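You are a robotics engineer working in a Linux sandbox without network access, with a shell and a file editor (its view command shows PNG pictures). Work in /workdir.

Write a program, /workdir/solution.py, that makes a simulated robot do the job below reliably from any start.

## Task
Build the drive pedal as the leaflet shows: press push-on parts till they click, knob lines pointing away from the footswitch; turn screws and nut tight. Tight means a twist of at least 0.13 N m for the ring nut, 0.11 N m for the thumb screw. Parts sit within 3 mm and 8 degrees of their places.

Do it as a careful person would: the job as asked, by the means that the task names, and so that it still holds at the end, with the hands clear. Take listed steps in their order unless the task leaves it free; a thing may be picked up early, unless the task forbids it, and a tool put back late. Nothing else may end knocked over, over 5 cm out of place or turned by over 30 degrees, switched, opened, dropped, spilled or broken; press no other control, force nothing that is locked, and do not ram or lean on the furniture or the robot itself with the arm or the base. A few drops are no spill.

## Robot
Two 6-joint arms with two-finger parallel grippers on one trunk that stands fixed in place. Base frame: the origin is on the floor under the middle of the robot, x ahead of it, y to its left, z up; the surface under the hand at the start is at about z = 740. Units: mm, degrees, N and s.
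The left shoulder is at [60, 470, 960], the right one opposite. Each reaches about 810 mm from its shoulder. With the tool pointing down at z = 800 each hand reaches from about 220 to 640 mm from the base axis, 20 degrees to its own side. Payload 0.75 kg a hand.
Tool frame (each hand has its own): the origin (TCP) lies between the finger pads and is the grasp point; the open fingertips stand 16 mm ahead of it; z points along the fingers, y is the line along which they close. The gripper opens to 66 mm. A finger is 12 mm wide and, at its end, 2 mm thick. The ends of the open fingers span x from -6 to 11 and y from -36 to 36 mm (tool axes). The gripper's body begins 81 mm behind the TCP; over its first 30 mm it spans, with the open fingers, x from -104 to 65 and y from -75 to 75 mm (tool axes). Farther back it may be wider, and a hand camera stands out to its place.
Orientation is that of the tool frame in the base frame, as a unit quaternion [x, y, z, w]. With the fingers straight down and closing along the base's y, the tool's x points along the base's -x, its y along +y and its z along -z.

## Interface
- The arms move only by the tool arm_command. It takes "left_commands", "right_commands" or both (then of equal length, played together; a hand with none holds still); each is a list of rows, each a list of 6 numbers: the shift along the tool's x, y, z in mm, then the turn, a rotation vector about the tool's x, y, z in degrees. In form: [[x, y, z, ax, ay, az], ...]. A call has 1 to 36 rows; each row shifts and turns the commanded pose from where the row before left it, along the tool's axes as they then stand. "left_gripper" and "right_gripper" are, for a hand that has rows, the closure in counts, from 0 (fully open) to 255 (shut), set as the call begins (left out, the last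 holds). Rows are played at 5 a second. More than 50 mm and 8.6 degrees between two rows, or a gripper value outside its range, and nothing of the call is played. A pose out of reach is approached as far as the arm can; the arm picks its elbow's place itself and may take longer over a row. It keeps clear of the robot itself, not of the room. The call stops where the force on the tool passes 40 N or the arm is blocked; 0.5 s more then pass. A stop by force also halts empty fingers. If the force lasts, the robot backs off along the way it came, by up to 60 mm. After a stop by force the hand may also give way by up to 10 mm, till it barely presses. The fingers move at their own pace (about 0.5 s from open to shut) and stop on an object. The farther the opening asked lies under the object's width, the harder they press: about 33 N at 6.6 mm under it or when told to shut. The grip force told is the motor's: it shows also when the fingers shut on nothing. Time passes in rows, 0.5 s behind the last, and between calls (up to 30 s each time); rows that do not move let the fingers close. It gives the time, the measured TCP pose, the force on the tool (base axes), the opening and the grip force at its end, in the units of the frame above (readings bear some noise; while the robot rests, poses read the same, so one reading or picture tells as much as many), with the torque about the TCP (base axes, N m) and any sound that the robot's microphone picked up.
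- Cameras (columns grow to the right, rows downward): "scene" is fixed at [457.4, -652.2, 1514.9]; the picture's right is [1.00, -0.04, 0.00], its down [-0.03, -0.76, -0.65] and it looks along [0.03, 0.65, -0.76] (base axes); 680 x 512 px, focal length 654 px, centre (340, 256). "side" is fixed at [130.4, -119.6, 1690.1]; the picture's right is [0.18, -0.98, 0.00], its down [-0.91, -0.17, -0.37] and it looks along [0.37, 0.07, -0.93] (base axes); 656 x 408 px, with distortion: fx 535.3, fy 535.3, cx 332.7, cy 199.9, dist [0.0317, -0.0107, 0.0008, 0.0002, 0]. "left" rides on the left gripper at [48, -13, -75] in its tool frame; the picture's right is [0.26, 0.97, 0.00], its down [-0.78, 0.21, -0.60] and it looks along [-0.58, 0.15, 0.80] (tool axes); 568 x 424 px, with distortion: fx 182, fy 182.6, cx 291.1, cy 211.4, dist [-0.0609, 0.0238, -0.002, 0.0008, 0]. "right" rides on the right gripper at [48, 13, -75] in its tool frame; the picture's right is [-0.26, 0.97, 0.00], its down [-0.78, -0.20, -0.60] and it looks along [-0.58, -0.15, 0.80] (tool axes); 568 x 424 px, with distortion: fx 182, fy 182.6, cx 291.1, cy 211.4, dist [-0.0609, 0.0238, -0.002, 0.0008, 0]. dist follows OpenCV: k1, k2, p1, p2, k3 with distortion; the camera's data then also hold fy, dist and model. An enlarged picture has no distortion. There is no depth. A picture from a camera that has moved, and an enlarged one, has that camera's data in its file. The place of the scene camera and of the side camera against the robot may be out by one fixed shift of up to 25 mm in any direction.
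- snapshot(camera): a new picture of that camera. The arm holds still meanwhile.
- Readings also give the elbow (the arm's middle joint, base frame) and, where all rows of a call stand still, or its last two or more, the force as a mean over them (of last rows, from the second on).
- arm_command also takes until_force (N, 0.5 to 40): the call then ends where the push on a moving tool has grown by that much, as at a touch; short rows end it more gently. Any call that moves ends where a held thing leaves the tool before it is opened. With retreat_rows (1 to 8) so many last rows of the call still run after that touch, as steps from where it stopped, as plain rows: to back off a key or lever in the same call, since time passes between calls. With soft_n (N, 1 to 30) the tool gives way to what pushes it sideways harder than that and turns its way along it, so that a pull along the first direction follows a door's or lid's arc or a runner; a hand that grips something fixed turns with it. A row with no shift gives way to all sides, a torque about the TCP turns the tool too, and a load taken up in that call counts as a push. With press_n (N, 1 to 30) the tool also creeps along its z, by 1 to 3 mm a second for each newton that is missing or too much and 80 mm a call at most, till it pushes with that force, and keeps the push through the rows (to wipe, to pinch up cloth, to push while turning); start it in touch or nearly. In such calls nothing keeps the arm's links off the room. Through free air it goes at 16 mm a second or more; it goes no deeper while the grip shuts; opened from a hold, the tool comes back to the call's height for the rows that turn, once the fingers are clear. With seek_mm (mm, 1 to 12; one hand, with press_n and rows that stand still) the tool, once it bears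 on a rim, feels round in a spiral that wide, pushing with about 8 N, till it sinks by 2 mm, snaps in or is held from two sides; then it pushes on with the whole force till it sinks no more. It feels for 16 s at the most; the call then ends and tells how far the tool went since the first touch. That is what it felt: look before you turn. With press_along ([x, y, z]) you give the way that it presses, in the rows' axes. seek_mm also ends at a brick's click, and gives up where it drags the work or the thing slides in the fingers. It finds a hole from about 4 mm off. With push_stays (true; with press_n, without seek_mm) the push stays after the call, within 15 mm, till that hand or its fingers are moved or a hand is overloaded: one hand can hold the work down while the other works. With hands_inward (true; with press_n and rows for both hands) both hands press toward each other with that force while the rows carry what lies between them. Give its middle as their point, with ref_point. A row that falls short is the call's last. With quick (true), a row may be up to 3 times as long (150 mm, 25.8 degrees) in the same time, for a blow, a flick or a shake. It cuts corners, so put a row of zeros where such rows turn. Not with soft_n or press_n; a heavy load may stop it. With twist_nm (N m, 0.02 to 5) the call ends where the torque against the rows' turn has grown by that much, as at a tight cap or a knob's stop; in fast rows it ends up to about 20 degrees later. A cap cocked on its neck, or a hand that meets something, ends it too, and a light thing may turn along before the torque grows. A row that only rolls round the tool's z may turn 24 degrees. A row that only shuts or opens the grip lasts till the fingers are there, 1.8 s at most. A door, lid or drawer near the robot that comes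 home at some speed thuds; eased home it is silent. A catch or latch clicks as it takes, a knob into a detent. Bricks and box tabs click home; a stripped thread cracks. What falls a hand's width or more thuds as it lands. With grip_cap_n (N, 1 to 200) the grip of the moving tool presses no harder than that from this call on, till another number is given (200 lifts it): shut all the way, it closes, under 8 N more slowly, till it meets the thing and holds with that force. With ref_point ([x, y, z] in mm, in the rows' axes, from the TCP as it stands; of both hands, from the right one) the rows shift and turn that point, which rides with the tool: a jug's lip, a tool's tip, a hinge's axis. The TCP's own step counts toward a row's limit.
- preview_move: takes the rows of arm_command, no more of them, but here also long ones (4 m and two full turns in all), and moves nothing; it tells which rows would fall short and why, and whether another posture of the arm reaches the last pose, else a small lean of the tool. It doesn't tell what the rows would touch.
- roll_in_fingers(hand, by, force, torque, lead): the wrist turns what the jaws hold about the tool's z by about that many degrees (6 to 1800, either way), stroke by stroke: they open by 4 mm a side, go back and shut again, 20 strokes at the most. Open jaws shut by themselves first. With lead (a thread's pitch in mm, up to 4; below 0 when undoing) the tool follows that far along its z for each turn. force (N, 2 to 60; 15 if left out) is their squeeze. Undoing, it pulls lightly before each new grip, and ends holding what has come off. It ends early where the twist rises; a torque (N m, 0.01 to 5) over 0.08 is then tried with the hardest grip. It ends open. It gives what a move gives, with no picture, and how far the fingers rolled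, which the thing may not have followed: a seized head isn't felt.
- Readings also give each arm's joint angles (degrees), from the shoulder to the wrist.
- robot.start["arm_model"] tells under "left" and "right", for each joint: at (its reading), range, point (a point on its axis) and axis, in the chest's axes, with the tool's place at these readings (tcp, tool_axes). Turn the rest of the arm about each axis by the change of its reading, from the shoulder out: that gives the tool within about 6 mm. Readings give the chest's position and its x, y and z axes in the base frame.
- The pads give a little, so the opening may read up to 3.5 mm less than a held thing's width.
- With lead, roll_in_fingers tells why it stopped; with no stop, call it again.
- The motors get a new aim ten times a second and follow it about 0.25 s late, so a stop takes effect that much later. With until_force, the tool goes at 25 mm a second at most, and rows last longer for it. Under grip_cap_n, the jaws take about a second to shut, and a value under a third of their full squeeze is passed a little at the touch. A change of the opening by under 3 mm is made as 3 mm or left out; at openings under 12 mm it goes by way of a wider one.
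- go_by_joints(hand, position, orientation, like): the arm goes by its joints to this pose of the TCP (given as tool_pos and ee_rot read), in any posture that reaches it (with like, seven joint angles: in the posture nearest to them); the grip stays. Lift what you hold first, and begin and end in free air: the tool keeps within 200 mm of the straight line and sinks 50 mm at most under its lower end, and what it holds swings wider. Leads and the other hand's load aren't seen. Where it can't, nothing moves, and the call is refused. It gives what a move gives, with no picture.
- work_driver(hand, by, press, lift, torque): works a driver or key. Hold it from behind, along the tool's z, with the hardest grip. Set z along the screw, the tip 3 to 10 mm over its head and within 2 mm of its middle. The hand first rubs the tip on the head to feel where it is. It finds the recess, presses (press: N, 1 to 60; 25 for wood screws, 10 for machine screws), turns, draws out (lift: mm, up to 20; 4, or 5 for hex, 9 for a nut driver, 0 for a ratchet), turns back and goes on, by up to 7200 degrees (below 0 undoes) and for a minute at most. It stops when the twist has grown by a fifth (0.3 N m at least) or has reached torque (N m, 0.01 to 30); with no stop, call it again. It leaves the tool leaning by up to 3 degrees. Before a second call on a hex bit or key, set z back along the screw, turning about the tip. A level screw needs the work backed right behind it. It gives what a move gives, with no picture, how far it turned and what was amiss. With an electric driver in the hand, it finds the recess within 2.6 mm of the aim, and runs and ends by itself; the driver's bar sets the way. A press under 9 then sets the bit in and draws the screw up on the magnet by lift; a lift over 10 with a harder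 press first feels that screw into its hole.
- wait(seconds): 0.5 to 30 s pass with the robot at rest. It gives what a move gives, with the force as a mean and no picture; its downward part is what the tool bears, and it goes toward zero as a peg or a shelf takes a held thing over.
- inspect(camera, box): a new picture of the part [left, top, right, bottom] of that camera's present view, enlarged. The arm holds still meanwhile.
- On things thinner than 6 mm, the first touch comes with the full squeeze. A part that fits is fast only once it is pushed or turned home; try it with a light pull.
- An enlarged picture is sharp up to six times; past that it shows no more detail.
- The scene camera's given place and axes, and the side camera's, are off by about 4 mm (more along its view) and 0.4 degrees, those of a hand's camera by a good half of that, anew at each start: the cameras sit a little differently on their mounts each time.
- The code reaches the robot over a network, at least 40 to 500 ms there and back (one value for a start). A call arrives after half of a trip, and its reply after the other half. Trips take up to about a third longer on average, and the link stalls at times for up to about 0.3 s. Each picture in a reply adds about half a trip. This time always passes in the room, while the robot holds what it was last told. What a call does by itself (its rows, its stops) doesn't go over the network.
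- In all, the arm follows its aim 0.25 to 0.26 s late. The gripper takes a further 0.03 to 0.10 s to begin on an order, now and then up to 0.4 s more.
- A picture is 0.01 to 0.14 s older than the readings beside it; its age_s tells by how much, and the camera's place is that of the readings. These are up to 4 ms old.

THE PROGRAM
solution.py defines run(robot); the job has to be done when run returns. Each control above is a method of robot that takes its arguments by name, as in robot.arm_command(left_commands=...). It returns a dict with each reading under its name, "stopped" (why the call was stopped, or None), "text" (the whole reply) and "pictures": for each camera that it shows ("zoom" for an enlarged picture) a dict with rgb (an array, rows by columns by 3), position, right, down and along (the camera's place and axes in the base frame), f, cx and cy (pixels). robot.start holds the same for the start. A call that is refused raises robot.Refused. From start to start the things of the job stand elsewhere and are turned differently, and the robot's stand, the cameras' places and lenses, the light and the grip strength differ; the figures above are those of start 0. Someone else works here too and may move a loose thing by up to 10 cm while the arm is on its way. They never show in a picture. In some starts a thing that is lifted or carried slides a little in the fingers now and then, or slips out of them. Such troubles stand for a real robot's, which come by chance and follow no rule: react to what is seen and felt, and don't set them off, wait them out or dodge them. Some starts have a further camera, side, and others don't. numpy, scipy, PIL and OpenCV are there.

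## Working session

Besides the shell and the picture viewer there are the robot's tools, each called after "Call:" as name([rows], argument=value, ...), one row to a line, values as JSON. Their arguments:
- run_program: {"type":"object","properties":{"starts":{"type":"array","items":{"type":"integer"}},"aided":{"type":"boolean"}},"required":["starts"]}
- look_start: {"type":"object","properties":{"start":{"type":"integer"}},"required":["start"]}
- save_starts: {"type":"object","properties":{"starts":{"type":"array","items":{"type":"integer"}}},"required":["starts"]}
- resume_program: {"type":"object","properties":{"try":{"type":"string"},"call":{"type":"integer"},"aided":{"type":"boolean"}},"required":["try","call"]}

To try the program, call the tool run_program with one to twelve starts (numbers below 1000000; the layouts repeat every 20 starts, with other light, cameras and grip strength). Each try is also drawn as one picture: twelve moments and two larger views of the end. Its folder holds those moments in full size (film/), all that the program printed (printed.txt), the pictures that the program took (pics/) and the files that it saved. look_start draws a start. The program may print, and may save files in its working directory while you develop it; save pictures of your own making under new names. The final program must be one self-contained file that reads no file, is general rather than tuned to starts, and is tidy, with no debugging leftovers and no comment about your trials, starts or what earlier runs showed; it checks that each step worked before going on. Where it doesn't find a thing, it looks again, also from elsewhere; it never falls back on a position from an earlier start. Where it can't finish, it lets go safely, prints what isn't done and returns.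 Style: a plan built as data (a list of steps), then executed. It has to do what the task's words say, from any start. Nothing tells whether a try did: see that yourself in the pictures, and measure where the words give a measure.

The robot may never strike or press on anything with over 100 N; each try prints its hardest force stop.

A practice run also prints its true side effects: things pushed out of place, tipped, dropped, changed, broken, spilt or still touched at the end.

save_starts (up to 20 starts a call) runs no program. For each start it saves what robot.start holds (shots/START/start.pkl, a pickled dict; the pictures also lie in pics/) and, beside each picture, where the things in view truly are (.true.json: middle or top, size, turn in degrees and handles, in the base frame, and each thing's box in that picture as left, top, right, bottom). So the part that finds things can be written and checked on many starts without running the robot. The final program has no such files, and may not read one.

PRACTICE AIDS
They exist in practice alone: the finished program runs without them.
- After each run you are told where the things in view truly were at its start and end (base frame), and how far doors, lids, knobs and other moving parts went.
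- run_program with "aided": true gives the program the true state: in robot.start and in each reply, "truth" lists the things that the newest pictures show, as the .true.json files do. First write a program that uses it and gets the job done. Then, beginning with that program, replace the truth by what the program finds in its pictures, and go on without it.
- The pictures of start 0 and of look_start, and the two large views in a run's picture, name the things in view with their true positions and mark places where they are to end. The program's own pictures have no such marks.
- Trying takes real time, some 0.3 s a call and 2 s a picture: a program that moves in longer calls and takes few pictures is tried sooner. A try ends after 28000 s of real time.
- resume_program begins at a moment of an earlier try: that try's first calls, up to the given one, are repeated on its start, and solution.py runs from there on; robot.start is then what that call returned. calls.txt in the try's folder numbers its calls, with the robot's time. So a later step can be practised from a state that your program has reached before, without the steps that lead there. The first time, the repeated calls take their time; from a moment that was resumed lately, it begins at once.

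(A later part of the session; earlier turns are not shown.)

```bash
cd /workdir && cat dev/build.py
```

```text
from mat import *  # DEV


# ---------------------------------------------------------------- fitting the parts

Seat = collections.namedtuple('Seat', 'name base place entries fixing')
EXP = {}  # DEV
PITCH, TIGHT = 1.0, {'screw': 0.11, 'nut': 0.13}


def base_of(world, seat):
    return world.plate if seat.base == 'plate' else parts_of(world, seat.base)[0]


def seat_pose(world, seat):
    return base_of(world, seat).pose @ frame(seat.place)


def misfit(part, seat):
    """By how much a part is beside its seat and over it, and by how many degrees it is turned from it."""
    local = inverse(seat_pose(part.world, seat)) @ part.pose
    spins = part.kind.round and part.name not in KEYED_GRIPS
    return norm(local[:2, 3]), local[2, 3], angle_between(local[:3, 2], EZ) if spins else norm(turn_vector(local[:3, :3]))


def sits(part, seat):
    """Whether a part lies in its seat, or has at least entered it, if it is one to be pushed or turned home."""
    beside, over, turned = misfit(part, seat)
    say('sits', part.name, beside, over, turned, part.fast)  # DEV
    if seat.fixing is None:
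        return beside < 1.8 and abs(over) < 2 and turned < (10 if part.kind.round else 4)
    return beside < 4 and -3 < over < seat.entries[-1] - 0.8 and turned < (6 if part.name in KEYED_GRIPS and not part.fast else 15)


def occupant(world, seat):
    """The part that is in a seat, if any."""
    for part in parts_of(world, seat.name):
        if not part.seat and norm(misfit(part, seat)[:2]) < 15 and sits(part, seat):
            part.seat, part.fast = seat, seat.fixing is None
        if part.seat == seat:
            return part
    return None


def push_home(arm, goal):
    """Pushes ever harder, till a click has been heard."""
    with contextlib.suppress(Trouble):
        for force in range(4, 38, 3):
            if arm.world.clicked or arm.force > 36 or arm.pose[2, 3] - goal[2, 3] < -2.5:
                return
            arm.press(shifted(goal, -EZ), force, 2)
            say('push', force, difference(arm.pose, goal), devlog.force(arm))  # DEV


def insert(world, seat):
    """Fetches a part, and leaves it in its seat."""
    loose = [part for part in world.parts if part.name == seat.name and not part.seat]
    arm = fetch(max(loose, key=lambda part: 3 * part.known + part.pose[2, 2]), seat_pose(world, seat))
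    part, base, move = arm.held, base_of(world, seat), carry(arm, seat.entries[0] + 13, seat.name in KEYED_GRIPS)
    place = frame(seat.place, rz(heading((inverse(base.pose) @ move.end)[:3, 0])))
    if part.name in KEYED_GRIPS and not part.lined:
        raise Trouble(f'the line of the {part.name} does not show')
    world.clicked = False
    for entry in seat.entries:
        enter(arm, base, place, entry)
    goal = plumb(arm, holding_at(arm, base.pose @ place))
    try:
        sink(arm, goal)
        if seat.fixing == 'click':
            push_home(arm, goal)
    finally:
        arm.relax()
        arm.held = None
        part.put(base, part.pose, [1, 2])
        part.seat, part.fast = seat, seat.fixing is None or seat.fixing == 'click' and world.clicked
        say('down', misfit(part, seat))  # DEV
        let_go(arm, move.grip.width + 2 * move.last_play)
        shaken(arm)
    return arm


def press_top(part):
    """Presses on a part with shut fingers till it clicks."""
    world, top = part.world, part.shape.high[2]
    options = all_round(grips(top * EZ, 'y', 0, (0, 10, 20), (0,)), 30)
    stations = [Station(arm, part, [part.pose], options=options) for arm in world.arms]
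    move = cheapest(map(plan_move, stations, stations))
    if move is NO_MOVE:
        raise Trouble(f'the {part.name} cannot be pressed')
    arm = move.arm
    make_room(arm)
    travel(arm, shifted(part.pose @ move.grip.pose, HOVER * EZ), 0)
    observe(world, look_at(arm, part), part)
    world.clicked = False
    arm.go(shifted(part.pose @ move.grip.pose, 2 * EZ), 7, within=0.9)
    push_home(arm, plumb(arm, shifted(part.pose @ move.grip.pose, -misfit(part, part.seat)[1] * EZ)))
    firmly = arm.force > 30
    arm.relax()
    let_go(arm, 30)
    shaken(arm)
    part.loosen([0.1, 0.1, 2, 0.5, 0.5, 0])
    part.fast = world.clicked or firmly and observe(world, look_at(arm, part), part) and misfit(part, part.seat)[1] < 0.8
    return arm


def plan_strokes(part):
    """The arm, the grip, and the spins of the seat from first to last, with which the fingers can turn a part the farthest."""
    seat, spins, best = seat_pose(part.world, part.seat), np.arange(0, 360, 3), (-np.inf, None)
    for arm in part.world.arms:
        station = Station(arm, part, [seat @ frame(rotation=rz(-spin)) for spin in spins], options=TURNING_GRIPS[part.name])
        for grip, costs in zip(station.options, station.costs):
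            hands = station.poses @ grip.pose
            free = [np.isfinite(cost) and hand_clearance(arm, hand, grip.width + 4, [part], False, 2) > 0.8 for hand, cost in zip(hands, costs)]
            for first in range(len(spins)):
                run = [k % len(spins) for k in itertools.takewhile(lambda k: free[k % len(spins)], range(first, first + 33))]
                if len(run) > 6 and np.abs(np.diff(arm.postures(hands[run]), axis=0)).max() < 12:
                    stroke = -spins[first] - np.linspace(0, 3 * (len(run) - 1), math.ceil(3 * (len(run) - 1) / 8.2) + 1)
                    best = max(best, (len(run) - costs[run].max(), arm, grip, stroke), key=lambda plan: plan[0])
    if best[1] is None:
        raise Trouble(f'there is no room to turn the {part.name}')
    return best[1:]


def stroke_poses(part, grip, spins):
    seat = seat_pose(part.world, part.seat)
    axis = shifted(seat, (part.pose - seat)[:3, 3] * (1, 1, 0))
    return np.array([axis @ frame(PITCH * (spin - spins[0]) / 360 * EZ, rz(spin)) @ grip.pose for spin in spins])


def turn_tight(part):
    """Turns a screw or a nut, stroke by stroke, till it resists so much that the fingers slip on it."""
    world = part.world
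    arm, grip, spins = plan_strokes(part)
    say('strokes', arm.side, (seat_pose(world, part.seat) @ grip.pose)[:3, 2], spins[0], spins[-1])  # DEV
    opening, share, twists, tight = grip.width + 6, (spins[0] - spins[-1]) / 360, [], TIGHT[part.name]
    make_room(arm)
    travel(arm, shifted(stroke_poses(part, grip, spins)[0], HOVER * EZ), opening)
    observe(world, look_at(arm, part), part)
    reach_for(arm, stroke_poses(part, grip, spins)[0], opening, part)
    try:
        for stroke in range(math.ceil((max(misfit(part, part.seat)[1], 0) + 1.8) / PITCH / share)):
            hands = stroke_poses(part, grip, spins)
            arm.play([arm.aim] + arm.aims_along(arm.postures(hands[1:]), -2 * EZ)[0][:-2], 0)
            twists.append(-arm.twist)
            say('stroke', stroke, 'twist', twists[-1], 'gap', arm.gap, difference(arm.pose, hands[-1]), devlog.force(arm))  # DEV
            if abs(arm.gap - grip.width + 1) > 2:
                raise Trouble(f'the fingers have lost the {part.name}')
            if stroke > 3 and np.mean(twists[-4:]) > max(tight + 0.06, np.median(twists) + 0.1) and misfit(part, part.seat)[1] < 2:
                break
            arm.follow(list(arm.postures(hands[-2::-1])), opening)
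            part.loosen([0.02, 0.02, 0.7 * PITCH * share, 0.1, 0.1, 0])
            part.local = shifted(part.local, -np.clip(misfit(part, part.seat)[1], 0, PITCH * share) * EZ)
            if stroke % 4 == 0:
                shaken(arm)
                observe(world, look_at(arm, part), part)
                say('  seen', np.array(misfit(part, part.seat)), EXP['truth'](part))  # DEV
            say('  back', difference(arm.pose, stroke_poses(part, grip, spins)[0]))  # DEV
            arm.settle(stroke_poses(part, grip, spins)[0], 1.0, tries=2)
        part.fast = np.mean(twists[-6:]) > tight
    finally:
        arm.relax()
        let_go(arm, opening)
        shaken(arm)
        part.loosen([0.2, 0.2, 2, 1, 1, 0])


def confirm(part, arm=None):
    """Makes sure by sight that a part is in its seat; if not, it counts as loose again."""
    world, seat, fast = part.world, part.seat, part.fast
    if arm and observe(world, look_at(arm, part), part) and sits(part, seat):
        return
    found = locate(world, part)
    part.fast = fast
    if not (found and sits(part, seat)):
        part.seat, part.fast = None, False
        raise Trouble(f'the {part.name} is not in its place')
    if not part.seat:
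        part.put(base_of(world, seat), part.pose, [0.3, 1])
        part.seat = seat


def fit_part(world, seat):
    """Puts a part into its seat and makes it fast there, after any earlier part that is found to be lacking."""
    for earlier in SEATS[:SEATS.index(seat)]:
        if earlier in EXP.get('skip', ()): continue  # DEV
        if not occupant(world, earlier):
            fit_part(world, earlier)
    arm = None if occupant(world, seat) else insert(world, seat)
    part = occupant(world, seat)
    confirm(part, arm)
    if not part.fast:
        confirm(part, {'click': press_top, 'thread': turn_tight}[seat.fixing](part))
    if not part.fast or misfit(part, seat)[1] > 2:
        part.fast = False
        raise Trouble(f'the {part.name} is not home')


SEATS = [Seat('battery', 'plate', (-63, 0, 7), (13, 4.5), None),
         Seat('board', 'plate', (15, 0, 13), (8,), None),
         *[Seat('transistor', 'board', (-1, y, 7), (4.6,), 'click') for y in (0, 18, -18)],
         Seat('lamp', 'board', (-26, 0, 7), (4.6,), 'click'),
         Seat('yellow capacitor', 'board', (-26, -18, 7), (4.6,), 'click'),
         Seat('blue capacitor', 'board', (-26, 18, 7), (4.6,), 'click'),
         Seat('shell', 'plate', (0, 0, 7), (23, 15), None),
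         *[Seat('screw', 'plate', (x, 0, 9.5), (7.9,), 'thread') for x in (90, -90)],
         Seat('washer', 'board', (-49, 0, 28), (20.8, 9.5), None),
         Seat('nut', 'board', (-49, 0, 31), (17.8, 8), 'thread'),
         Seat('cap', 'board', (-49, 0, 42), (6.8,), 'click'),
         *[Seat('knob', 'board', (x, y, 29), (11.8,), 'click') for x, y in POTS]]


# ---------------------------------------------------------------- carrying out the plan

def put_aside(arm):
    """Leaves the held part at a free place."""
    choose_end(arm, *zip(*[(twin, cost) for pose, cost in stopovers(arm.held) for twin in twins(arm.held.kind, pose)]))
    travel(arm, holding_at(arm, arm.move.end, HOVER))
    arm.go(holding_at(arm, arm.move.end, 1), 5)
    let_go(arm, arm.move.grip.width + 2 * arm.move.last_play)


def recover(world):
    """Frees the hands after a step went wrong, and makes sure of the mat."""
    for arm in world.arms:
        arm.trim /= 2
        arm.joints.loosen([0.1])
        shaken(arm)
        if arm.held and arm.gap < arm.move.grip.width / 2:
            arm.held.lay(shifted(arm.held.pose, (MAT_TOP + 5 - arm.held.middle[2]) * EZ))
            arm.held.known, arm.held = False, None
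        elif arm.held:
            put_aside(arm)
        if arm.astray:
            arm.regain()
        retire(arm)
        arm.grip(FULL_OPENING)
    if world.mat.misses >= 2:
        measure_mat(world)


Step = collections.namedtuple('Step', 'title action details')


def fitting(seats, verb='fit'):
    return [Step(f'{verb} the {seat.name} at {seat.place[:2]} on the {seat.base}', fit_part, (seat,)) for seat in seats]


PLAN = [Step('find the parts', get_bearings, ()),
        Step('draw the mat near', move_mat, (near_place, PULLING_GRIPS, (30,))),
        *fitting(SEATS[:8]),
        *fitting(SEATS[:2], 'check'),
        *fitting(SEATS[8:10]),
        Step('make room for the near screw', move_mat, (work_place, PUSHING_GRIPS, (20, 25))),
        *fitting(SEATS[10:]),
        Step('put the mat back', move_mat, (home_place, PUSHING_GRIPS, (8, 15, 30)))]
CLEAR_HANDS = Step('take the hands away', recover, ())


def carry_out(world, step):
    """Tries a step several times; gives what went wrong last if it cannot be done."""
    for attempt in range(6):
        try:
            if attempt:
                recover(world)
            step.action(world, *step.details)
            return None
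        except (Trouble, world.arms[0].robot.Refused) as trouble:
            reason = trouble
            say('TROUBLE', trouble)  # DEV
            devlog.trouble()  # DEV
            if attempt == EXP.get('attempts', 6) - 1: break  # DEV
    return reason


def run(robot):
    world = make_world(robot)
    for done, step in enumerate(PLAN):
        trouble = carry_out(world, step)
        if trouble:
            print(f'Giving up: {trouble}. Not done: ' + '; '.join(step.title for step in PLAN[done:]))
            if 0 < done < len(PLAN) - 1:
                carry_out(world, CLEAR_HANDS) or carry_out(world, PLAN[-1])
            break
    else:
        print('The pedal is built.')
    carry_out(world, CLEAR_HANDS)
```

```bash
cd /workdir && cat dev/grasp.py
```

```text
from search import *  # DEV
import devlog  # DEV


# ---------------------------------------------------------------- choosing grips

HOVER = 22.0
PROBES = [np.zeros(3)] * 2 + [0.6 * along(angle) for angle in (0, 120, 240)] + [1.1 * along(angle) for angle in (60, 180, 300)]
Grip = collections.namedtuple('Grip', 'pose width cost')
Move = collections.namedtuple('Move', 'cost arm grip start end first_play last_play')
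NO_MOVE = Move(np.inf, *[None] * 6)


def grips(centre, closing, width, pitches, depths, asides=(0,), cost=0.0):
    """Grips that close along an axis of the part, as the hand's pose in the part's frame."""
    base = {'x': rz(90), 'y': np.eye(3), 'z': rx(90)}[closing]
    return [Grip(frame(centre + (base @ ry(180 - pitch)) @ (aside, 0, depth), base @ ry(180 - pitch) @ rz(flip)), width,
                 cost + 0.25 * (max(depths) - depth) + 0.15 * abs(aside))
            for pitch in pitches for flip in (0, 180) for depth in depths for aside in asides]


def round_grips(height, width, low, high, depths=(0, 1, 2, 3.3)):
    """Grips across a round part, and along it, which serve to move it out of a tight place."""
    return (grips(height * EZ, 'y', width, range(0, 181, 10), depths, (0, -2, 2))
            + grips((low + high) / 2 * EZ, 'z', high - low, (0,), (1.5, 3), (0, -2.5, 2.5, -4.5, 4.5), 1.5))


def all_round(options, step, centre=(0, 0, 0)):
    """These grips from all sides of an upright axis."""
    return [grip._replace(pose=frame(centre, rz(way)) @ grip.pose) for way in range(0, 360, step) for grip in options]


AROUND = range(-180, 180, 10)
GRIPS = {
    'battery': (grips((0, 1, 11), 'x', 26, range(-60, 61, 10), (1, 2.5, 4))
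                + grips((0, 0, 8.5), 'y', 48, AROUND, (0, 3), cost=2) + grips((0, 0, 8.5), 'x', 26, AROUND, (0,), cost=2)),
    'board': (grips((-8, 0, 1), 'y', 50, range(-50, 51, 10), (2, 4), (0, -12, 12))
              + all_round(grips(16 * EZ, 'y', 18, range(0, 51, 10), (5,), cost=2), 30, (-49, 0, 0))),
    'shell': grips((0, 0, 22), 'y', 58, range(-50, 51, 10), (6, 10)),
    'transistor': round_grips(6, 9, -4.6, 11.9),
    'lamp': round_grips(8, 8, -4.6, 23),
    'yellow capacitor': round_grips(7, 10, -4.6, 15),
    'blue capacitor': round_grips(7, 10, -4.6, 15),
    'screw': round_grips(7, 16, -8, 12),
    'washer': grips(1.5 * EZ, 'y', 22, range(0, 51, 10), (0.5, 1.5, 2.5)),
    'nut': round_grips(4.5, 19, 0, 8),
    'cap': round_grips(5, 22, 0, 11),
    'knob': round_grips(10, 18, 0, 17, (0, 2, 4, 6))}
TURNING_GRIPS = {'screw': grips(9.5 * EZ, 'y', 16, (10, 15, 20, 25, 30), (1.5,), (3,)),
                 'nut': grips(4.5 * EZ, 'y', 19, (0, 10), (1.5,))}
KEYED_GRIPS = {'knob': all_round(grips(10 * EZ, 'y', 18, (0, 10, 20), (0, 3)), 15)}


def twins(kind, pose):
    """The poses that are the same as this one for a round part; the first has its y level."""
    if not kind.round:
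        return pose[None]
    level = heading(pose[2, :2]) if abs(pose[2, 2]) < 0.98 else 0
    return np.array([pose @ frame(rotation=rz(level + spin)) for spin in range(0, 360, 15)])


def strain(arm, hands):
    """How awkward these hand poses are for the arm; infinite if they, or the hover over them, are out of reach."""
    q, over = arm.postures(hands), arm.postures(hands + np.outer(np.r_[HOVER * EZ, 0], (0, 0, 0, 1)))
    lean, margin = np.arccos(-hands[..., 2, 2].clip(-1, 1)) / DEG, np.minimum(leeway(q), leeway(over) + 2)
    cost = (lean / 35) ** 2 + 8 * hands[..., 2, 1] ** 2 + np.maximum(14 - margin, 0) / 5 + np.maximum(55 - q[..., 2], 0) / 12
    return np.where((margin > 1) & (lean < 63) & (np.abs(q - over).max(-1) < 25), cost, np.inf)


def tightness(arm, part, pose, grip):
    """The cost of the lack of room for the fingers and of a free view, and the play to leave the fingers on each side."""
    def room(play, rise):
        return hand_clearance(arm, shifted(pose @ grip.pose, rise * EZ), min(grip.width + 2 * play, FULL_OPENING), [part], False, 2.0)

    closed = room(0, 0)
    for play in (3.5, 2.5, 1.7) if closed > 0.3 else ():
        least = min(closed, *[room(play, rise) for rise in (0, 4, 10, 20)])
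        if least > min(closed - 0.01, 1.0) or play < 2 and least > -0.2:
            hidden = hidden_share(arm, shifted(pose @ grip.pose, 4 * EZ), apply(pose, grip.pose[:3, 3]) + 6 * EZ, 5, [part])
            return 1.5 * max(1.2 - least, 0) + 0.5 * (3.5 - play) + 3 * hidden, play
    return np.inf, 0


class Station:
    """What it costs an arm to have each grip on a part at one of some poses. The fingers' room is checked as needed."""

    def __init__(self, arm, part, poses, extras=0.0, options=None):
        self.arm, self.part, self.choices = arm, part, {}
        self.options = options or GRIPS[part.name]
        self.poses = np.vstack([[pose] if options else twins(part.kind, pose) for pose in poses])
        hands = self.poses[None] @ np.array([grip.pose for grip in self.options])[:, None]
        widths = np.array([grip.width for grip in self.options])[:, None]
        tips = hands[..., 2, 3] - 5 * np.abs(hands[..., 2, 0]) - (widths / 2 + 1.3) * np.abs(hands[..., 2, 1])
        floors = np.where(self.poses[:, 2, 3] + (self.poses[:, 2, :3] @ skin_of(part.shape, 6).T).min(1) > MAT_TOP - 2, MAT_TOP, TABLE)
        usable = (hands[..., 2, 2] < -0.45) & (np.abs(hands[..., 2, 1]) < 0.6) & (tips > floors - 0.3)
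        self.costs = np.full(usable.shape, np.inf)
        self.costs[usable] = strain(arm, hands[usable])
        self.costs += np.repeat(np.broadcast_to(extras, len(poses)), len(self.poses) // len(poses))
        self.hoped, self.sure = self.costs.min(1), np.full(len(self.options), np.inf)

    def check(self, g):
        """Counts in the room for the cheapest use of this grip that has not been checked yet."""
        k = self.costs[g].argmin()
        extra, play = tightness(self.arm, self.part, self.poses[k], self.options[g])
        if self.costs[g, k] + extra < self.sure[g]:
            self.sure[g], self.choices[g] = self.costs[g, k] + extra, (self.poses[k], play)
        self.costs[g, k] = np.inf
        self.hoped[g] = min(self.costs[g].min(), self.sure[g])


def plan_move(start, end, limit=np.inf):
    """About the cheapest grip with which the part can be taken at one station and left at the other."""
    own = np.array([grip.cost for grip in start.options])
    for count in range(9000):
        hoped, sure = own + start.hoped + end.hoped, own + start.sure + end.sure
        g = hoped.argmin()
        if not hoped[g] < min(limit, sure.min() - 0.05 - count / 400):
            break
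        (start if start.sure[g] - start.hoped[g] > end.sure[g] - end.hoped[g] else end).check(g)
    g = sure.argmin()
    if not sure[g] < limit:
        return NO_MOVE
    (first, first_play), (last, last_play) = start.choices[g], end.choices[g]
    return Move(sure[g], start.arm, start.options[g], first, last, first_play, last_play)


def cheapest(moves):
    return min([NO_MOVE, *moves], key=lambda move: move.cost)


def resting_at(part, point):
    """The poses in which a part may be left at that place, with their costs: lying, standing, or else as it is held."""
    kind, held = part.kind, any(arm.held is part for arm in part.world.arms)
    lying = resting((90,), 30) if kind.round and kind.name != 'washer' else []
    standing = [] if kind.wires else [np.eye(3)] if kind.round else headings(30)
    hanging = [rz(way) @ part.pose[:3, :3] for way in range(-90, 91, 30) if held]
    return [(frame(point - (rest[2] @ kind.skin.T).min() * EZ - rest @ kind.shape.middle, rest), cost)
            for rests, cost in ((standing + lying, 0), (hanging, 6)) for rest in rests]


def rests_freely(part, pose):
    """Whether the part would touch nothing there, and be borne by the table or by the mat alone."""
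    world, skin = part.world, apply(pose, skin_of(part.shape, 3))
    beyond = np.abs(apply(inverse(world.mat.pose), skin)[:, :2]) - world.mat.shape.high[:2]
    borne = skin[:, 2].min() < MAT_TOP - 2 or beyond.max() < 0
    return borne and clearance(world, skin + 3.5 * EZ, [part], 3) > 2.8


def free_rests(part, points, count):
    """Poses for a part to be left in, with their costs, at the roomiest of the points, which have costs of their own."""
    world, rests, chosen = part.world, [], []
    others = [body for body in (world.mat, world.plate, *world.parts) if body.known and body is not part]
    skin = np.vstack([apply(body.pose, skin_of(body.shape, 6)) for body in others])
    costs = []
    for point, cost in points:
        gaps = np.linalg.norm((skin - point)[:, :2], axis=1) - 0.3 * (skin[:, 2] - point[2] - 12).clip(0)
        room = gaps[skin[:, 2] > point[2] + 2].min() - part.shape.reach
        costs.append(cost + max(30 - room, 0) / 6 if room > 3 - 0.7 * part.shape.reach else np.inf)
    for k in np.argsort(costs)[:min(np.isfinite(costs).sum(), 60)]:
        if len(chosen) < count and all(norm(points[k][0] - other) > 45 for other in chosen):
            free = [(pose, costs[k] + cost) for pose, cost in resting_at(part, points[k][0]) if rests_freely(part, pose)]
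            rests, chosen = rests + free, chosen + [points[k][0]] * bool(free)
    return rests


def mat_points(world, reach):
    """Places on the mat for a part of that size, in the mat's frame."""
    edge = world.mat.shape.high[:2] - max(0.5 * reach, 15)
    return grid(np.linspace(-edge[0], edge[0], 17), np.linspace(-edge[1], edge[1], 41), [0])


def stopovers(part):
    """Poses in which a part can be left and taken anew: behind the mat, on it, and in front of it between the arms."""
    world = part.world
    behind = [(point, norm(point - (560, -280, TABLE)) / 150) for point in grid(range(540, 630, 20), range(-410, 160, 20), [TABLE])]
    on = [(point, abs(point[1]) / 100 + max(point[0] - 330, 0) / 100) for point in apply(world.mat.pose, mat_points(world, part.shape.reach))]
    ahead = [(point, abs(point[1]) / 100 + 1) for point in grid(range(230, 300, 10), range(-120, 121, 20), [TABLE])]
    return [rest for points in (behind, on, ahead) for rest in free_rests(part, points, 1)]


def free_holes(part):
    """Poses in which a lying part with a shank or with legs can be stood in its rack."""
    poses = [part.world.mat.pose @ frame(hole) for hole in part.kind.seats if part.kind.wires and part.pose[2, 2] < 0.9]
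    others = [other for other in part.world.parts if other.known and other is not part]
    return [pose for pose in poses if all(norm(other.middle - pose[:3, 3]) > 20 for other in others)][:2]


def route(part, seat, content):
    """The next move that takes a part towards its seat, and whether it gets there."""
    arms, options, holes = part.world.arms, KEYED_GRIPS.get(part.name), free_holes(part)

    def onward(pose, ends, limit=np.inf):
        return cheapest(plan_move(Station(end.arm, part, [pose], 0, options), end, limit) for end in ends)

    direct = onward(part.pose, [Station(arm, part, [seat], 0, options) for arm in arms])
    say('direct', part.name, direct.cost)  # DEV
    if direct.cost < content:
        return direct, True
    poses, extras = [], []
    goals = [Station(arm, part, [seat, *holes], [0] + [5] * len(holes), options) for arm in arms]
    for pose, cost in stopovers(part) + [(hole, 1) for hole in holes]:
        hopeless = 20 + angle_between(pose[:3, 2], EZ) / 20 + norm(pose[:3, 3] - seat[:3, 3]) / 100
        poses.append(pose), extras.append(cost + min(onward(pose, goals, min([*extras, 12]) + 3 - cost).cost, hopeless))
    first = cheapest(plan_move(Station(arm, part, [part.pose]), Station(arm, part, poses, extras)) for arm in arms if poses)
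    say('by stopover', first.cost)  # DEV
    return (direct, True) if direct.cost < first.cost + 1 else (first, False)


# ---------------------------------------------------------------- taking and leaving

def look_at(arm, part):
    return arm.look(part.middle, part.shape.reach + 12)


def carried(part, before):
    """The motion that has taken the part from that pose to its present one, without a round part's spin."""
    if not part.kind.round:
        return part.pose @ inverse(before)
    turning = aligning(before[:3, 2], part.pose[:3, 2])
    return frame(part.middle - turning @ apply(before, part.shape.middle), turning)


def reach_for(arm, goal, opening, part):
    """Lowers the open hand to a grip on a part; where things stand close, it passes them a little to one side."""
    def room(shift):
        return min(hand_clearance(arm, shifted(goal, shift + rise * EZ), opening, [part], False, 3.0) for rise in (2, 6, 10, 15))

    side = unit(np.cross(goal[:3, 1], EZ))
    shift = max((0 * side, 2.5 * side, -2.5 * side), key=lambda shift: room(shift) - 0.3 * norm(shift))
    arm.go(shifted(goal, shift + min(arm.pose[2, 3] - goal[2, 3], HOVER) * EZ), 7, within=1.3)
    if shift.any():
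        arm.go(shifted(goal, shift + EZ), 5)
    arm.go(goal, 5, within=0.9)
    say('at grip', difference(arm.pose, goal), shift)  # DEV
    if norm(arm.pose[:3, 3] - goal[:3, 3]) > 3:
        let_go(arm, opening)
        raise Trouble('the fingers met something')


def take(part, move):
    """Picks a part up, and sees how it sits in the fingers."""
    arm, grip, before = move.arm, move.grip, part.pose
    opening = grip.width + 2 * move.first_play
    say('take', part.name, arm.side, 'cost', move.cost, 'z', grip.pose[:3, 2], (move.start @ grip.pose)[:3, 2], grip.pose[:3, 3], part.middle)  # DEV
    make_room(arm)
    travel(arm, shifted(move.start @ grip.pose, HOVER * EZ), opening)
    part.loosen([0.3, 0.6])
    if observe(arm.world, look_at(arm, part), part) is False or angle_between(before[:3, 2], part.pose[:3, 2]) > 15:
        raise Trouble(f'the {part.name} is not where it was')
    start = carried(part, before) @ move.start
    reach_for(arm, start @ grip.pose, opening, part)
    local = inverse(arm.pose) @ start
    gap = arm.grip(0)
    say('gap', gap, grip.width)  # DEV
    if not grip.width - 4 < gap < grip.width + 2:
        let_go(arm, opening)
        raise Trouble(f'the fingers did not get the {part.name}')
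    square = aligning(local[:3, :3] @ grip.pose[:3, 1], EY)
    inner = apply(local, grip.pose[:3, 3])
    part.attach(arm.hand, frame(inner * (1, 0, 1), square) @ shifted(local, -inner), [0.7, 0.15, 0.5, 0.7, 3, 0.7])
    arm.held, arm.move, part.seat = part, move._replace(start=start), None
    arm.go(shifted(arm.pose, HOVER * EZ), 7)
    check_hold(arm)


def slips(arm, view):
    """Poses to which the held part may have slid and swung between the fingers, each after how well it matches."""
    part, axes = arm.held, block_diag(arm.pose[:3, :3], arm.pose[:3, :3])
    cover, veils = axes @ np.diag(np.square([2.5, 0.5, 2.5, 2, 10, 2])) @ axes.T, arm.world.veils(view, part)
    for swing, slide in itertools.product((0,) if part.big else range(-60, 61, 15), (0, 5)):
        pose = shifted(arm.pose @ frame(rotation=ry(swing)) @ part.local, -slide * EZ)
        if len(view.outline(part.shape, pose, veils)[0]) >= 20:
            step, _, matched = fit_outlines(view, [(part.shape, pose, arm.pose[:3, 3], veils)], cover)
            yield matched[0] - abs(swing) / 1000, nudged(pose, step, arm.pose[:3, 3])


def check_hold(arm):
    """Measures the held part again, unless something hides it."""
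    part, world = arm.held, arm.world
    view, before = look_at(arm, part), part.local
    part.loosen([0.2, 0.05, 0.2, 0.2, 0.7, 0.2])
    share = register(world, view, part).get(part, 1)
    if share < 0.65:
        matched, pose = max([(0, None), *slips(arm, view)], key=lambda slip: slip[0])
        say('slip search', share, matched)  # DEV
        if matched > (share + 0.12 if share >= MATCH else MATCH):
            part.put(arm.hand, pose, [1, 0.3, 1, 1, 4, 1])
            share = register(world, view, part).get(part, 1)
    if share < MATCH or arm.gap < arm.move.grip.width - 4:
        raise Trouble(f'the {part.name} has slipped')
    read_line(view, part)
    say('in hand', difference(part.local, before))  # DEV


def holding_at(arm, pose, rise=0.0):
    """The hand's pose that has the held part so far over that pose."""
    return shifted(pose, rise * EZ) @ inverse(arm.held.local)


def choose_end(arm, poses, extras=0.0):
    """Plans the rest of the move anew, for the way in which the part sits in the fingers now."""
    station = Station(arm, arm.held, poses, extras, [arm.move.grip._replace(pose=inverse(arm.held.local))])
    move = plan_move(station, station)
    say('new end', move.cost)  # DEV
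    if move is NO_MOVE:
        raise Trouble(f'the {arm.held.name} sits badly in the fingers')
    arm.move = move


def carry(arm, rise, keyed=False):
    """Takes the held part to so far over the end of its move; gives the move, which a slip may have changed."""
    for arrived in (False, True, True, True):
        slip = difference(arm.held.local, inverse(arm.move.grip.pose))
        if norm(slip[:3]) > 3.5 or norm(slip[3:]) > 10:
            choose_end(arm, [arm.move.end] if keyed else twins(arm.held.kind, arm.move.end))
        elif arrived:
            return arm.move
        travel(arm, holding_at(arm, arm.move.end, rise))
        check_hold(arm)
    raise Trouble(f'the {arm.held.name} keeps slipping')


def let_go(arm, opening):
    """Opens the fingers and lifts the hand."""
    part, arm.held = arm.held, None
    if part:
        part.lay(part.pose, (1.5, 4))
    arm.grip(opening)
    arm.go(shifted(arm.pose, HOVER * EZ), 6)


def plumb(arm, goal):
    """The hand's pose straight under it, at the height of the goal."""
    return shifted(arm.pose, (goal - arm.pose)[2, 3] * EZ)


def line_up(arm, base, place, rise):
    """Brings the held part to rest so far over its place on the base, as seen from close by."""
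    foot = apply(arm.held.local, (0, 0, min(arm.held.shape.low[2], 0)))
    for within in (0.45, 0.55, 0.7):
        arm.go(holding_at(arm, base.pose @ place, rise), 5, within=within, pivot=foot)
        check_hold(arm)
        say('lined up', difference(arm.held.pose, shifted(base.pose @ place, rise * EZ)))  # DEV
        if norm((apply(arm.pose, foot) - apply(holding_at(arm, base.pose @ place, rise), foot)) * (1, 1, 0.4)) < within + 0.1:
            return


def shaken(arm):
    """Allows for what a push may have shifted."""
    arm.hand.loosen([0.3, 0.08])
    arm.world.mat.loosen([0.8, 0.8, 0, 0, 0, 0.2])
    arm.world.plate.loosen([0.4, 0.4, 0, 0, 0, 0.2])


def enter(arm, base, place, entry):
    """Gets the held part past a rim at that height over its place, feeling around for the way in if it lands on the rim."""
    stray = np.zeros(3)
    for probe in PROBES:
        line_up(arm, base, shifted(place, probe), entry + 1.5)
        goal = plumb(arm, holding_at(arm, base.pose @ place))
        for force, step in ((0, 3), (2, 1.5)):
            height = arm.press(shifted(goal, -stray), force, step)
            say('enter', entry, height, difference(arm.pose, goal), devlog.force(arm))  # DEV
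        if height < entry - 1.3 or arm.world.clicked:
            return
        stray = np.clip(stray + 0.6 * (arm.pose - goal)[:3, 3] * (1, 1, 0), -2, 2)
        arm.relax()
        arm.go(shifted(arm.pose, 2 * EZ), 3)
        shaken(arm)
    raise Trouble(f'the {arm.held.name} does not go in')


def sink(arm, goal, force=3):
    """Lowers the hand till it is at the goal or gets no further; gives the height that is left."""
    height = arm.pose[2, 3] - goal[2, 3]
    while True:
        last, height = height, arm.press(goal, force, 4)
        say('sink', force, height, difference(arm.pose, goal), devlog.force(arm))  # DEV
        if height < 0.5 or last - height < 1:
            return height


def set_down(arm):
    """Leaves the held part at the end of its move: on a flat place, or standing in a hole of its rack."""
    move, part, mat = carry(arm, HOVER), arm.held, arm.world.mat
    place = inverse(mat.pose) @ move.end
    if part.kind.wires and place[2, 2] > 0.9:
        place[:3, 3] = min(part.kind.seats, key=lambda hole: norm(hole - place[:3, 3]))
        enter(arm, mat, place, -part.shape.low[2])
        sink(arm, plumb(arm, holding_at(arm, mat.pose @ place)))
        arm.relax()
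    else:
        arm.go(holding_at(arm, move.end, -0.3), 6)
    say('set down', difference(arm.held.pose, move.end))  # DEV
    let_go(arm, move.grip.width + 2 * move.last_play)


def pin_down(part):
    """Makes sure of where a loose part is, and searches for it if it has gone; gives the part."""
    world = part.world
    for _ in range(3):
        if part.known and locate(world, part):
            return part
        search(world, part.kind)
        part = parts_of(world, part.name)[-1]
    raise Trouble(f'the {part.name} cannot be made out')


def park(part, goal):
    """Puts a part on the mat, if possible upright, where it will be easy to take later. False if no grip serves."""
    world, moves = part.world, []
    places = mat_points(world, part.shape.reach)
    later = (np.linalg.norm(apply(goal, places) - SHOULDERS['right'], axis=1) - 560).clip(0) / 30
    for arm in world.arms:
        points = apply(world.mat.pose, places)
        now = (np.linalg.norm((points - arm.shoulder)[:, :2], axis=1) - 540).clip(0) / 25
        rests = free_rests(part, list(zip(points, now + later)), 2)
        extras = [cost + angle_between(pose[:3, 2], EZ) / 20 + abs(heading(pose[:3, 0])) / 90 * (not part.kind.round) for pose, cost in rests]
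        if rests:
            moves.append(plan_move(Station(arm, part, [part.pose]), Station(arm, part, [pose for pose, _ in rests], extras)))
    move = cheapest(moves)
    if move is not NO_MOVE:
        take(part, move)
        set_down(move.arm)
    return move is not NO_MOVE


def free_up(part):
    """Moves away the nearest loose part that may keep the fingers from this one."""
    gaps = {other: norm(other.middle - part.middle) - other.shape.reach - part.shape.reach
            for other in part.world.parts if other.known and not other.seat and other is not part}
    if not any(gaps[other] < 20 and park(pin_down(other), part.world.mat.pose) for other in sorted(gaps, key=gaps.get)):
        raise Trouble(f'the {part.name} cannot be gripped where it lies')


def fetch(part, seat):
    """Takes a part in a grip that suits its seat, setting it down on the way if it needs another; gives the arm."""
    for content in (7, 7, 10, 14, 30):
        part = pin_down(part)
        move, final = route(part, seat, content)
        if move is NO_MOVE:
            free_up(part)
            continue
        take(part, move)
        if final:
            return move.arm
        set_down(move.arm)
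    raise Trouble(f'the {part.name} cannot be turned the right way')
```

```bash
cd /workdir && cat dev/search.py dev/world.py
```

```text
from find import *  # DEV
import devlog  # DEV


# ---------------------------------------------------------------- looking for the parts

TABLE_GRID = [np.array([x, y, MAT_TOP]) for k, y in enumerate(range(-400, 201, 120))
              for x in (330, 450, 570, 690)[::(-1) ** k]]
RINGS = [radius * along(angle) for radius, step in ((0, 360), (95, 60), (190, 30)) for angle in range(0, 360, step)]


class Part(Body):
    """One of the kit's things. Once it is in its seat, it rides on what bears that; it is fast when it is home."""

    def __init__(self, world, kind, pose):
        super().__init__(world, kind.name, None, pose, [0], kind.shape)
        self.kind, self.footing = kind, 0.0
        world.parts.append(self)
        self.lay(pose)

    @property
    def big(self):
        return self.shape.reach > 40

    def lay(self, pose, doubt=(3.5, 7)):
        mat = self.world.mat
        aboard = (np.abs(apply(inverse(mat.pose) @ pose, self.shape.middle)[:2]) < mat.shape.high[:2]).all()
        self.put(mat if aboard else None, pose, doubt)
        self.known, self.misses, self.seat, self.fast, self.lined = True, 0, None, False, False


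def parts_of(world, name):
    return [part for part in world.parts if part.known and part.name == name]


def missing(world, kinds):
    return [kind for kind in kinds if len(parts_of(world, kind.name)) < kind.count]


def arms_for(world, point):
    """The arms on whose side the point lies."""
    return [arm for arm in world.arms if point[1] * np.sign(arm.shoulder[1]) > -130]


def register(world, view, *others):
    """Fits the view to the big things in it, and counts against those that it does not show where they should be."""
    held = [arm.held for arm in world.arms]
    bodies = [world.mat, world.plate] + [part for part in world.parts if part.known and part.big and part not in held + [*others]]
    world.last = ''  # DEV
    devlog.keep(world, view, others) if others else None  # DEV
    shares = world.fit(view, bodies + [*others])
    for body in bodies:
        if body in shares and (shares[body] >= MATCH or shares[body] < 0.28):
            body.misses = 0 if shares[body] >= MATCH else body.misses + 1
    note(world, view, world.last)  # DEV
    return shares


def glance(world, point, distance, radius, arms=None, **wishes):
    view = behold(arms or arms_for(world, point), point, distance, radius, **wishes)
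    register(world, view)
    return view


def lock_on(world, view, bodies, poses, doubt):
    """Tries poses for the first of the bodies, and keeps the one from which most edges match."""
    best = (0, None)
    for pose in poses:
        bodies[0].put(None, pose, doubt)
        sighted = world.sighted(view, bodies)
        if sighted:
            matched, (_, _, step, _) = world.trial(view, sighted)
            merit = np.dot(matched - 0.2, [entry[3] for entry in sighted.values()])
            if merit > best[0]:
                best = merit, shifted(pose, step[:3] * (1, 1, 0))
    bodies[0].put(None, poses[0] if best[1] is None else best[1], doubt)
    shares = world.fit(view, bodies)
    return bodies[0] in shares and sorted(shares.values())[-2:][0] >= MATCH


def find_mat(world):
    """Finds the work mat by the base plate on it, or by the shell once that covers the plate."""
    fitted = [part for part in world.parts if part.seat and part.big]
    kind, expected = KINDS['shell' if any(part.name == 'shell' for part in fitted) else 'plate'], world.mat.pose
    for ring, arm in zip(RINGS, itertools.cycle(world.arms[::-1])):
        point = expected[:3, 3] + ring
        view = behold([arm], point, 310, 250, way=(0.4, -0.3 * np.sign(arm.shoulder[1]), -1))
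        poses = [frame((*pose[:2, 3], MAT_TOP), rz(wrap(heading(pose[:3, 0]), 180)))
                 for pose in guesses(view, kind, point + (12 if kind.name == 'shell' else 5) * EZ, 130, 5)]
        world.plate.attach(world.mat, np.eye(4), [0.7, 0.7, 0.05, 0.05, 0.05, 0.4])
        found = lock_on(world, view, [world.mat, world.plate, *fitted], [expected, *poses], [12, 12, 0.1, 0.02, 0.02, 2.5])
        note(world, view, 'mat ' + world.last)  # DEV
        if found:
            world.mat.misses = world.plate.misses = 0
            return
    raise Trouble('the work mat is not to be seen')


def measure_mat(world):
    """Finds the mat, and looks at it with both hands."""
    for part in world.parts:
        if not part.seat:
            part.loosen([1.5, 0.5])
    find_mat(world)
    for arm in world.arms[::-1]:
        side = np.sign(arm.shoulder[1])
        for y, distance, radius, way in ((20, 310, 260, (0.1, -0.5 * side, -1)), (80, 240, 190, (0.6, 0.1 * side, -1))):
            glance(world, apply(world.mat.pose, (0, side * y, 0)), distance, radius, [arm], way=way)


def find_leaflet(world):
    """Finds the leaflet's stand, so that the hands keep off it."""
    for y in (-170, -260, -80):
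        view = behold(world.arms[1:], np.array([700, y, 780.0]), 260, 200, way=(1, 0.5, -1))
        register(world, view)
        poses = [frame((685, y, TABLE + 1)) for y in range(-120, 121, 20)]
        found = lock_on(world, view, [world.leaflet], poses, [10, 10, 0.5, 0.1, 0.5, 2])
        note(world, view, 'leaflet ' + world.last)  # DEV
        if found:
            return
    raise Trouble('the leaflet is not to be seen')


def spot_big(world, view, kind, point, radius):
    """Whether a new part of this kind is in the view near the point, and still there when seen from other sides."""
    found = Scene(world, view).recognise([kind], point, radius)
    if not found or found[0] < 0.3:
        return False
    part = Part(world, kind, found[2])
    part.lay(found[2], (4, 4))
    return locate(world, part)


def find_big(world, kind, centre):
    """Finds the shell, the circuit board or the battery in wide views, or in closer ones of patches of its colour."""
    for ring in RINGS[:7] + [1.3 * ring for ring in RINGS[7:]]:
        point = np.array([*(centre + 1.2 * ring)[:2].clip((280, -420), (650, 260)), MAT_TOP + 5])
        view = glance(world, point, 270, 110 + 0.6 * kind.shape.reach)
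        if spot_big(world, view, kind, point, 60):
            return
        for patch in colour_patches(view, kind, point):
            with contextlib.suppress(Trouble):
                if spot_big(world, glance(world, patch, 100 + 1.5 * kind.shape.reach, 2 * kind.shape.reach), kind, patch, 15):
                    return
    raise Trouble(f'the {kind.name} is not to be seen')


def scan(world, view):
    """Enters the new parts that a view shows clearly; gives the other strange places, with merit and likely kind."""
    scene, leads, tried = Scene(world, view), [], []
    scale = view.scale(view.on_level((view.width / 2, view.height / 2), MAT_TOP))
    spots = scene.spots(scale)
    while spots:
        tried.append(spots.pop(0))
        merit, kind, pose = scene.recognise(SMALL, tried[-1], 11) or (0, None, None)
        place = apply(pose, kind.shape.middle) if kind else tried[-1]
        if any(norm((place - part.middle)[:2]) < 0.6 * part.shape.reach + 1 for part in world.parts if part.known and not part.big):
            continue
        if kind and merit > (0.21 if scale > 5 and missing(world, [kind]) else 0.55):
            scene.explain(Part(world, kind, pose))
            world.fit(view, world.parts[-1:])
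            spots = [spot for spot in scene.spots(scale) if all(norm(spot - other) > 6 for other in tried)]
            note(world, view, f'new {kind.name} {merit:.2f} {place.round()}')  # DEV
        else:
            leads.append((merit - 0.1 * (place[2] > MAT_TOP + 12), kind, place))
    return leads


def follow_leads(world, leads, kinds, least, most):
    """Looks closely at the most promising of the strange places, while parts of these kinds are missing."""
    for _ in range(most):
        lacking = missing(world, kinds)
        leads[:] = [lead for lead in leads if all(norm(lead[2] - part.middle) > 9 for part in world.parts if part.known)]
        leads.sort(key=lambda lead: lead[0] if lead[1] in lacking else 0.2 * min(lead[0], 0.3))
        if not lacking or not leads or (leads[-1][0] if leads[-1][1] in lacking else 0) < least:
            return
        place = leads.pop()[2]
        leads[:] = [lead for lead in leads if norm(lead[2] - place) > 15]
        with contextlib.suppress(Trouble):
            scan(world, glance(world, place, 130, 32))


def survey(world, kinds, points, thorough=False):
    """Looks over these places, and then over the whole table from other sides, till all of the kinds are found."""
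    for way, shift in ((-EZ, 0), ((0.5, 0.3, -1), (-50, 60, 0)), ((-0.3, -0.4, -1), (30, -50, 0))):
        leads = []
        for point in points:
            if not thorough and not missing(world, kinds):
                return
            with contextlib.suppress(Trouble):
                leads += scan(world, glance(world, point, 200, 85, way=way))
            follow_leads(world, leads, kinds, 0.2, 0 if thorough else 2)
        follow_leads(world, leads, kinds, -1, 14)
        points, thorough = [point + shift for point in TABLE_GRID], False
    if missing(world, kinds):
        raise Trouble(f'a {missing(world, kinds)[0].name} is not to be seen')


def search(world, kind):
    """Finds a missing part, beginning where one of its kind was last."""
    centre = [world.mat.middle, *[part.middle for part in world.parts if part.kind is kind and not part.known]][-1]
    if kind.shape.reach > 25:
        find_big(world, kind, centre)
    else:
        points = [np.array([*(centre + ring)[:2], MAT_TOP]) for ring in RINGS]
        survey(world, [kind], [point for point in points if 240 < point[0] < 740 and -500 < point[1] < 300])


def read_line(view, part):
    """Turns a knob's pose so that its x runs along the line on its top, if the view shows that."""
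    if part.name == 'knob' and angle_between(part.pose[:3, 2], view.eye - part.middle) < 65:
        line = knob_line(view, part.pose)
        say('line', line)  # DEV
        if line is not None:
            part.local, part.lined = part.local @ frame(rotation=rz(line)), True


def observe(world, view, part):
    """Fits a part in a close view, and settles which end is its foot. False if it is not there, None if that is unclear."""
    kind, share = part.kind, register(world, view, part).get(part)
    if share is None or share < MATCH:
        return None if share is None or share > 0.33 else False
    if kind.marked and not part.seat:
        veils = world.veils(view, part)
        for sign, pose in ((1, part.pose), (-1, flipped(part.shape, part.pose))):
            racked = pose[2, 2] > 0.8 and any(norm(apply(world.mat.pose, seat) - pose[:3, 3]) < 6 for seat in kind.seats)
            part.footing += sign * (foot_marks(view, veils, kind, pose) + 3 * racked)
        if part.footing < 0:
            part.local, part.footing = flipped(part.shape, part.local), -part.footing
            part.loosen([0.5, 2])
            world.fit(view, [part])
    read_line(view, part)
    return True


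def locate(world, part, arms=None):
    """Measures a loose part from two sides or more. False, and the part is forgotten, if it is not there."""
    kind, ways, good, misses = part.kind, [], 0, 0
    distance, radius = (190, 1.05 * part.shape.reach) if part.big else (125, part.shape.reach + 14)
    part.loosen([1, 3] if kind.round else [1, 1])
    part.lined = False
    for attempt in range(6):
        unsure = kind.marked and part.footing < 1 and not part.seat
        if good >= 2 and not unsure and (part.lined or part.name != 'knob' or part.pose[2, 2] < 0.9):
            return True
        way = -EZ + part.pose[:3, 2] * (1, 1, 0) * (-1) ** attempt * (unsure and attempt > 0)
        view = behold(arms or arms_for(world, part.middle), part.middle, distance, radius, way=way, unlike=ways[-2:], but=[part])
        ways.append(part.middle - view.eye)
        if observe(world, view, part):
            good += 1
            continue
        part.known = False
        found = Scene(world, view).recognise([kind], part.middle, 14)
        if found and found[0] > 0.15:
            part.lay(found[2])
            part.footing = 0.0
            good = int(bool(observe(world, view, part)))
        else:
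            misses += 1
            part.known = misses < 2
            if not part.known:
                return False
    part.known = good >= 2
    return part.known


def get_bearings(world):
    """Calibrates the hands and their cameras on the things themselves, and finds all the parts."""
    for arm in world.arms:
        arm.anchor(arm.postures(rest_pose(arm)))
        arm.grip(30)
        world.fit(arm.look(apply(arm.pose, (0, 0, -14)), 24), arm.fingers)
        arm.grip(FULL_OPENING)
    measure_mat(world)
    world.home = world.mat.pose
    for name, x, y in (('shell', 0, 100), ('board', 0, 186), ('battery', -100, 235)):
        if missing(world, [KINDS[name]]):
            find_big(world, KINDS[name], apply(world.mat.pose, (x, y, 0)))
    find_leaflet(world)
    survey(world, SMALL, TABLE_GRID, thorough=True)


def make_world(robot):
    world = World()
    world.arms = [Arm(robot, world, side) for side in ('left', 'right')]
    world.mat = Body(world, 'mat', None, frame((520, -60, MAT_TOP)), [0], mat_shape())
    world.plate = Body(world, 'plate', world.mat, np.eye(4), [0], plate_shape())
    world.leaflet = Body(world, 'leaflet', None, frame((670, 0, TABLE)), [0], leaflet_shape())
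    return world
from vis import *  # DEV
from devlog import note, say  # DEV


# ---------------------------------------------------------------- what is known of the poses

MATCH = 0.45


class Body:
    """A frame that rides on its parent. Its place there is six numbers of the world's estimate."""

    def __init__(self, world, name, parent, local, doubt, shape=None):
        self.world, self.name, self.shape = world, name, shape
        self.index = slice(len(world.cover), len(world.cover) + 6)
        world.cover = np.pad(world.cover, (0, 6))
        world.bodies.append(self)
        self.known, self.misses = True, 0
        self.attach(parent, local, doubt)

    def attach(self, parent, local, doubt):
        """Sets the place anew, with standard errors along and about the parent's axes."""
        self.parent, self.local = parent, np.array(local, float)
        self.world.cover[self.index] = self.world.cover[:, self.index] = 0
        self.loosen(doubt)

    def put(self, parent, pose, doubt):
        self.attach(parent, pose if parent is None else inverse(parent.pose) @ pose, doubt)

    def loosen(self, doubt):
        self.world.cover[self.index, self.index] += np.diag(np.square(np.repeat(doubt, 6 // len(doubt))))

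    @property
    def pose(self):
        return self.local if self.parent is None else self.parent.pose @ self.local

    @property
    def middle(self):
        return apply(self.pose, self.shape.middle)

    def slopes(self, pivot):
        """The body's shift at the pivot and its turn, for each number of the estimate."""
        if self.parent is None:
            slopes, axes = np.zeros((6, len(self.world.cover))), np.eye(3)
        else:
            slopes, axes = self.parent.slopes(pivot), self.parent.pose[:3, :3]
        swing = np.cross(axes.T, pivot - self.pose[:3, 3]).T * DEG
        slopes[:, self.index] = np.block([[axes, swing], [np.zeros((3, 3)), axes]])
        return slopes

    def correct(self, step):
        self.local = nudged(self.local, step)


def blur_floor(outline, ray):
    """The covariance below which one picture cannot tell the pose of a thing with this outline."""
    size = math.sqrt((outline ** 2).sum(1).mean())
    return block_diag(0.08 ** 2 * np.eye(3) + np.outer(ray, ray) * (0.12 / size) ** 2, (0.03 + 4 / size) ** 2 * np.eye(3))


class World:
    """All poses, the arms' errors and the cameras' mounts, as one Gaussian estimate."""

    def __init__(self):
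        self.cover, self.bodies, self.arms, self.parts = np.zeros((0, 0)), [], [], []
        self.clicked = False
        self.room = Body(self, 'room', None, np.eye(4), [0], room_shape())
        self.verbose, self.views, self.last = 1, [], ''  # DEV

    def hear(self, reply):
        self.clicked |= any(sound in reply.get('heard', '') for sound in ('snap', 'click'))
        for arm in self.arms:
            arm.read(reply)
        return reply

    def fade(self, body, keep, doubt):
        """Lets a small error that changes with the posture become partly unknown again."""
        body.local = nudged(np.eye(4), keep * difference(body.local, np.eye(4)))
        self.cover[body.index] *= keep
        self.cover[:, body.index] *= keep
        body.loosen(doubt * math.sqrt(1 - keep * keep))

    def solids(self, *but):
        return [body for body in self.bodies if body.shape is not None and body.known and body not in but]

    def standing(self, *but):
        """The solids other than the hands and what they hold."""
        return self.solids(*but, *[body for arm in self.arms for body in (arm.hand, *arm.fingers, arm.held)])

    def veils(self, view, *but):
        """What may hide an edge in this view; the fingers with a margin, but not the camera's own mount."""
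        return [(body.shape, inverse(body.pose), 0.6 if body.shape.hulls else -0.15) for body in self.solids(self.room, *but)
                if body.shape.clearance(apply(inverse(body.pose), view.eye[None]), 12.0) >= 12]

    def doubt(self, body, other, pivot):
        """The covariance of one body's shift and turn against another."""
        slopes = body.slopes(pivot) - other.slopes(pivot)
        return slopes @ self.cover @ slopes.T

    def learn(self, slopes, cover, step, learnt):
        """Takes in that the motion with these slopes and this covariance was found to be the step."""
        gain = self.cover @ slopes.T
        change = gain @ np.linalg.solve(cover, step)
        self.cover = self.cover - gain @ learnt @ np.linalg.solve(np.eye(len(step)) + cover @ learnt, gain.T)
        self.cover = (self.cover + self.cover.T) / 2
        for body in self.bodies:
            body.correct(change[body.index])
        for arm in self.arms:
            arm.joints.loosen([0.04 * norm(change[arm.joints.index])])

    def sighted(self, view, bodies):
        """For those of the bodies that the view shows: what a fit needs, their slopes and their least doubt."""
        found = {}
        for body in bodies:
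            veils = self.veils(view, body)
            points = view.outline(body.shape, body.pose, veils)[0]
            if len(points) >= 20:
                pivot = points.mean(0)
                found[body] = ((body.shape, body.pose, pivot, veils), body.slopes(pivot) - view.camera.slopes(pivot),
                               blur_floor(points - pivot, pivot - view.eye), len(points))
        return found

    def trial(self, view, sighted):
        """Fits the bodies together: how well each matched, and what would be learnt."""
        items, slopes, floors, _ = zip(*sighted.values())
        rows = np.vstack(slopes)
        cover = rows @ self.cover @ rows.T + block_diag(*floors)
        step, learnt, matched = fit_outlines(view, items, cover)
        surprise = step @ np.linalg.solve(cover, step)
        self.last = ' '.join(f'{b.name}:{m:.2f}/{norm(s[:3]):.1f}' for b, m, s in zip(sighted, matched, step.reshape(-1, 6))) + f' chi {surprise:.0f}'  # DEV
        return matched * (0.5 if surprise > 40 + 12 * len(items) else 1), (rows, cover, step, learnt)

    def fit(self, view, bodies):
        """Corrects the estimate by the bodies' edges in the view; tells for those in sight how well they matched."""
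        sighted, shares = self.sighted(view, bodies), {}
        while sighted:
            matched, lesson = self.trial(view, sighted)
            shares.update(zip(sighted, matched))
            if matched.min() >= MATCH:
                self.learn(*lesson)
                view.pose = view.camera.pose
                break
            del sighted[list(sighted)[matched.argmin()]]
        return shares
```

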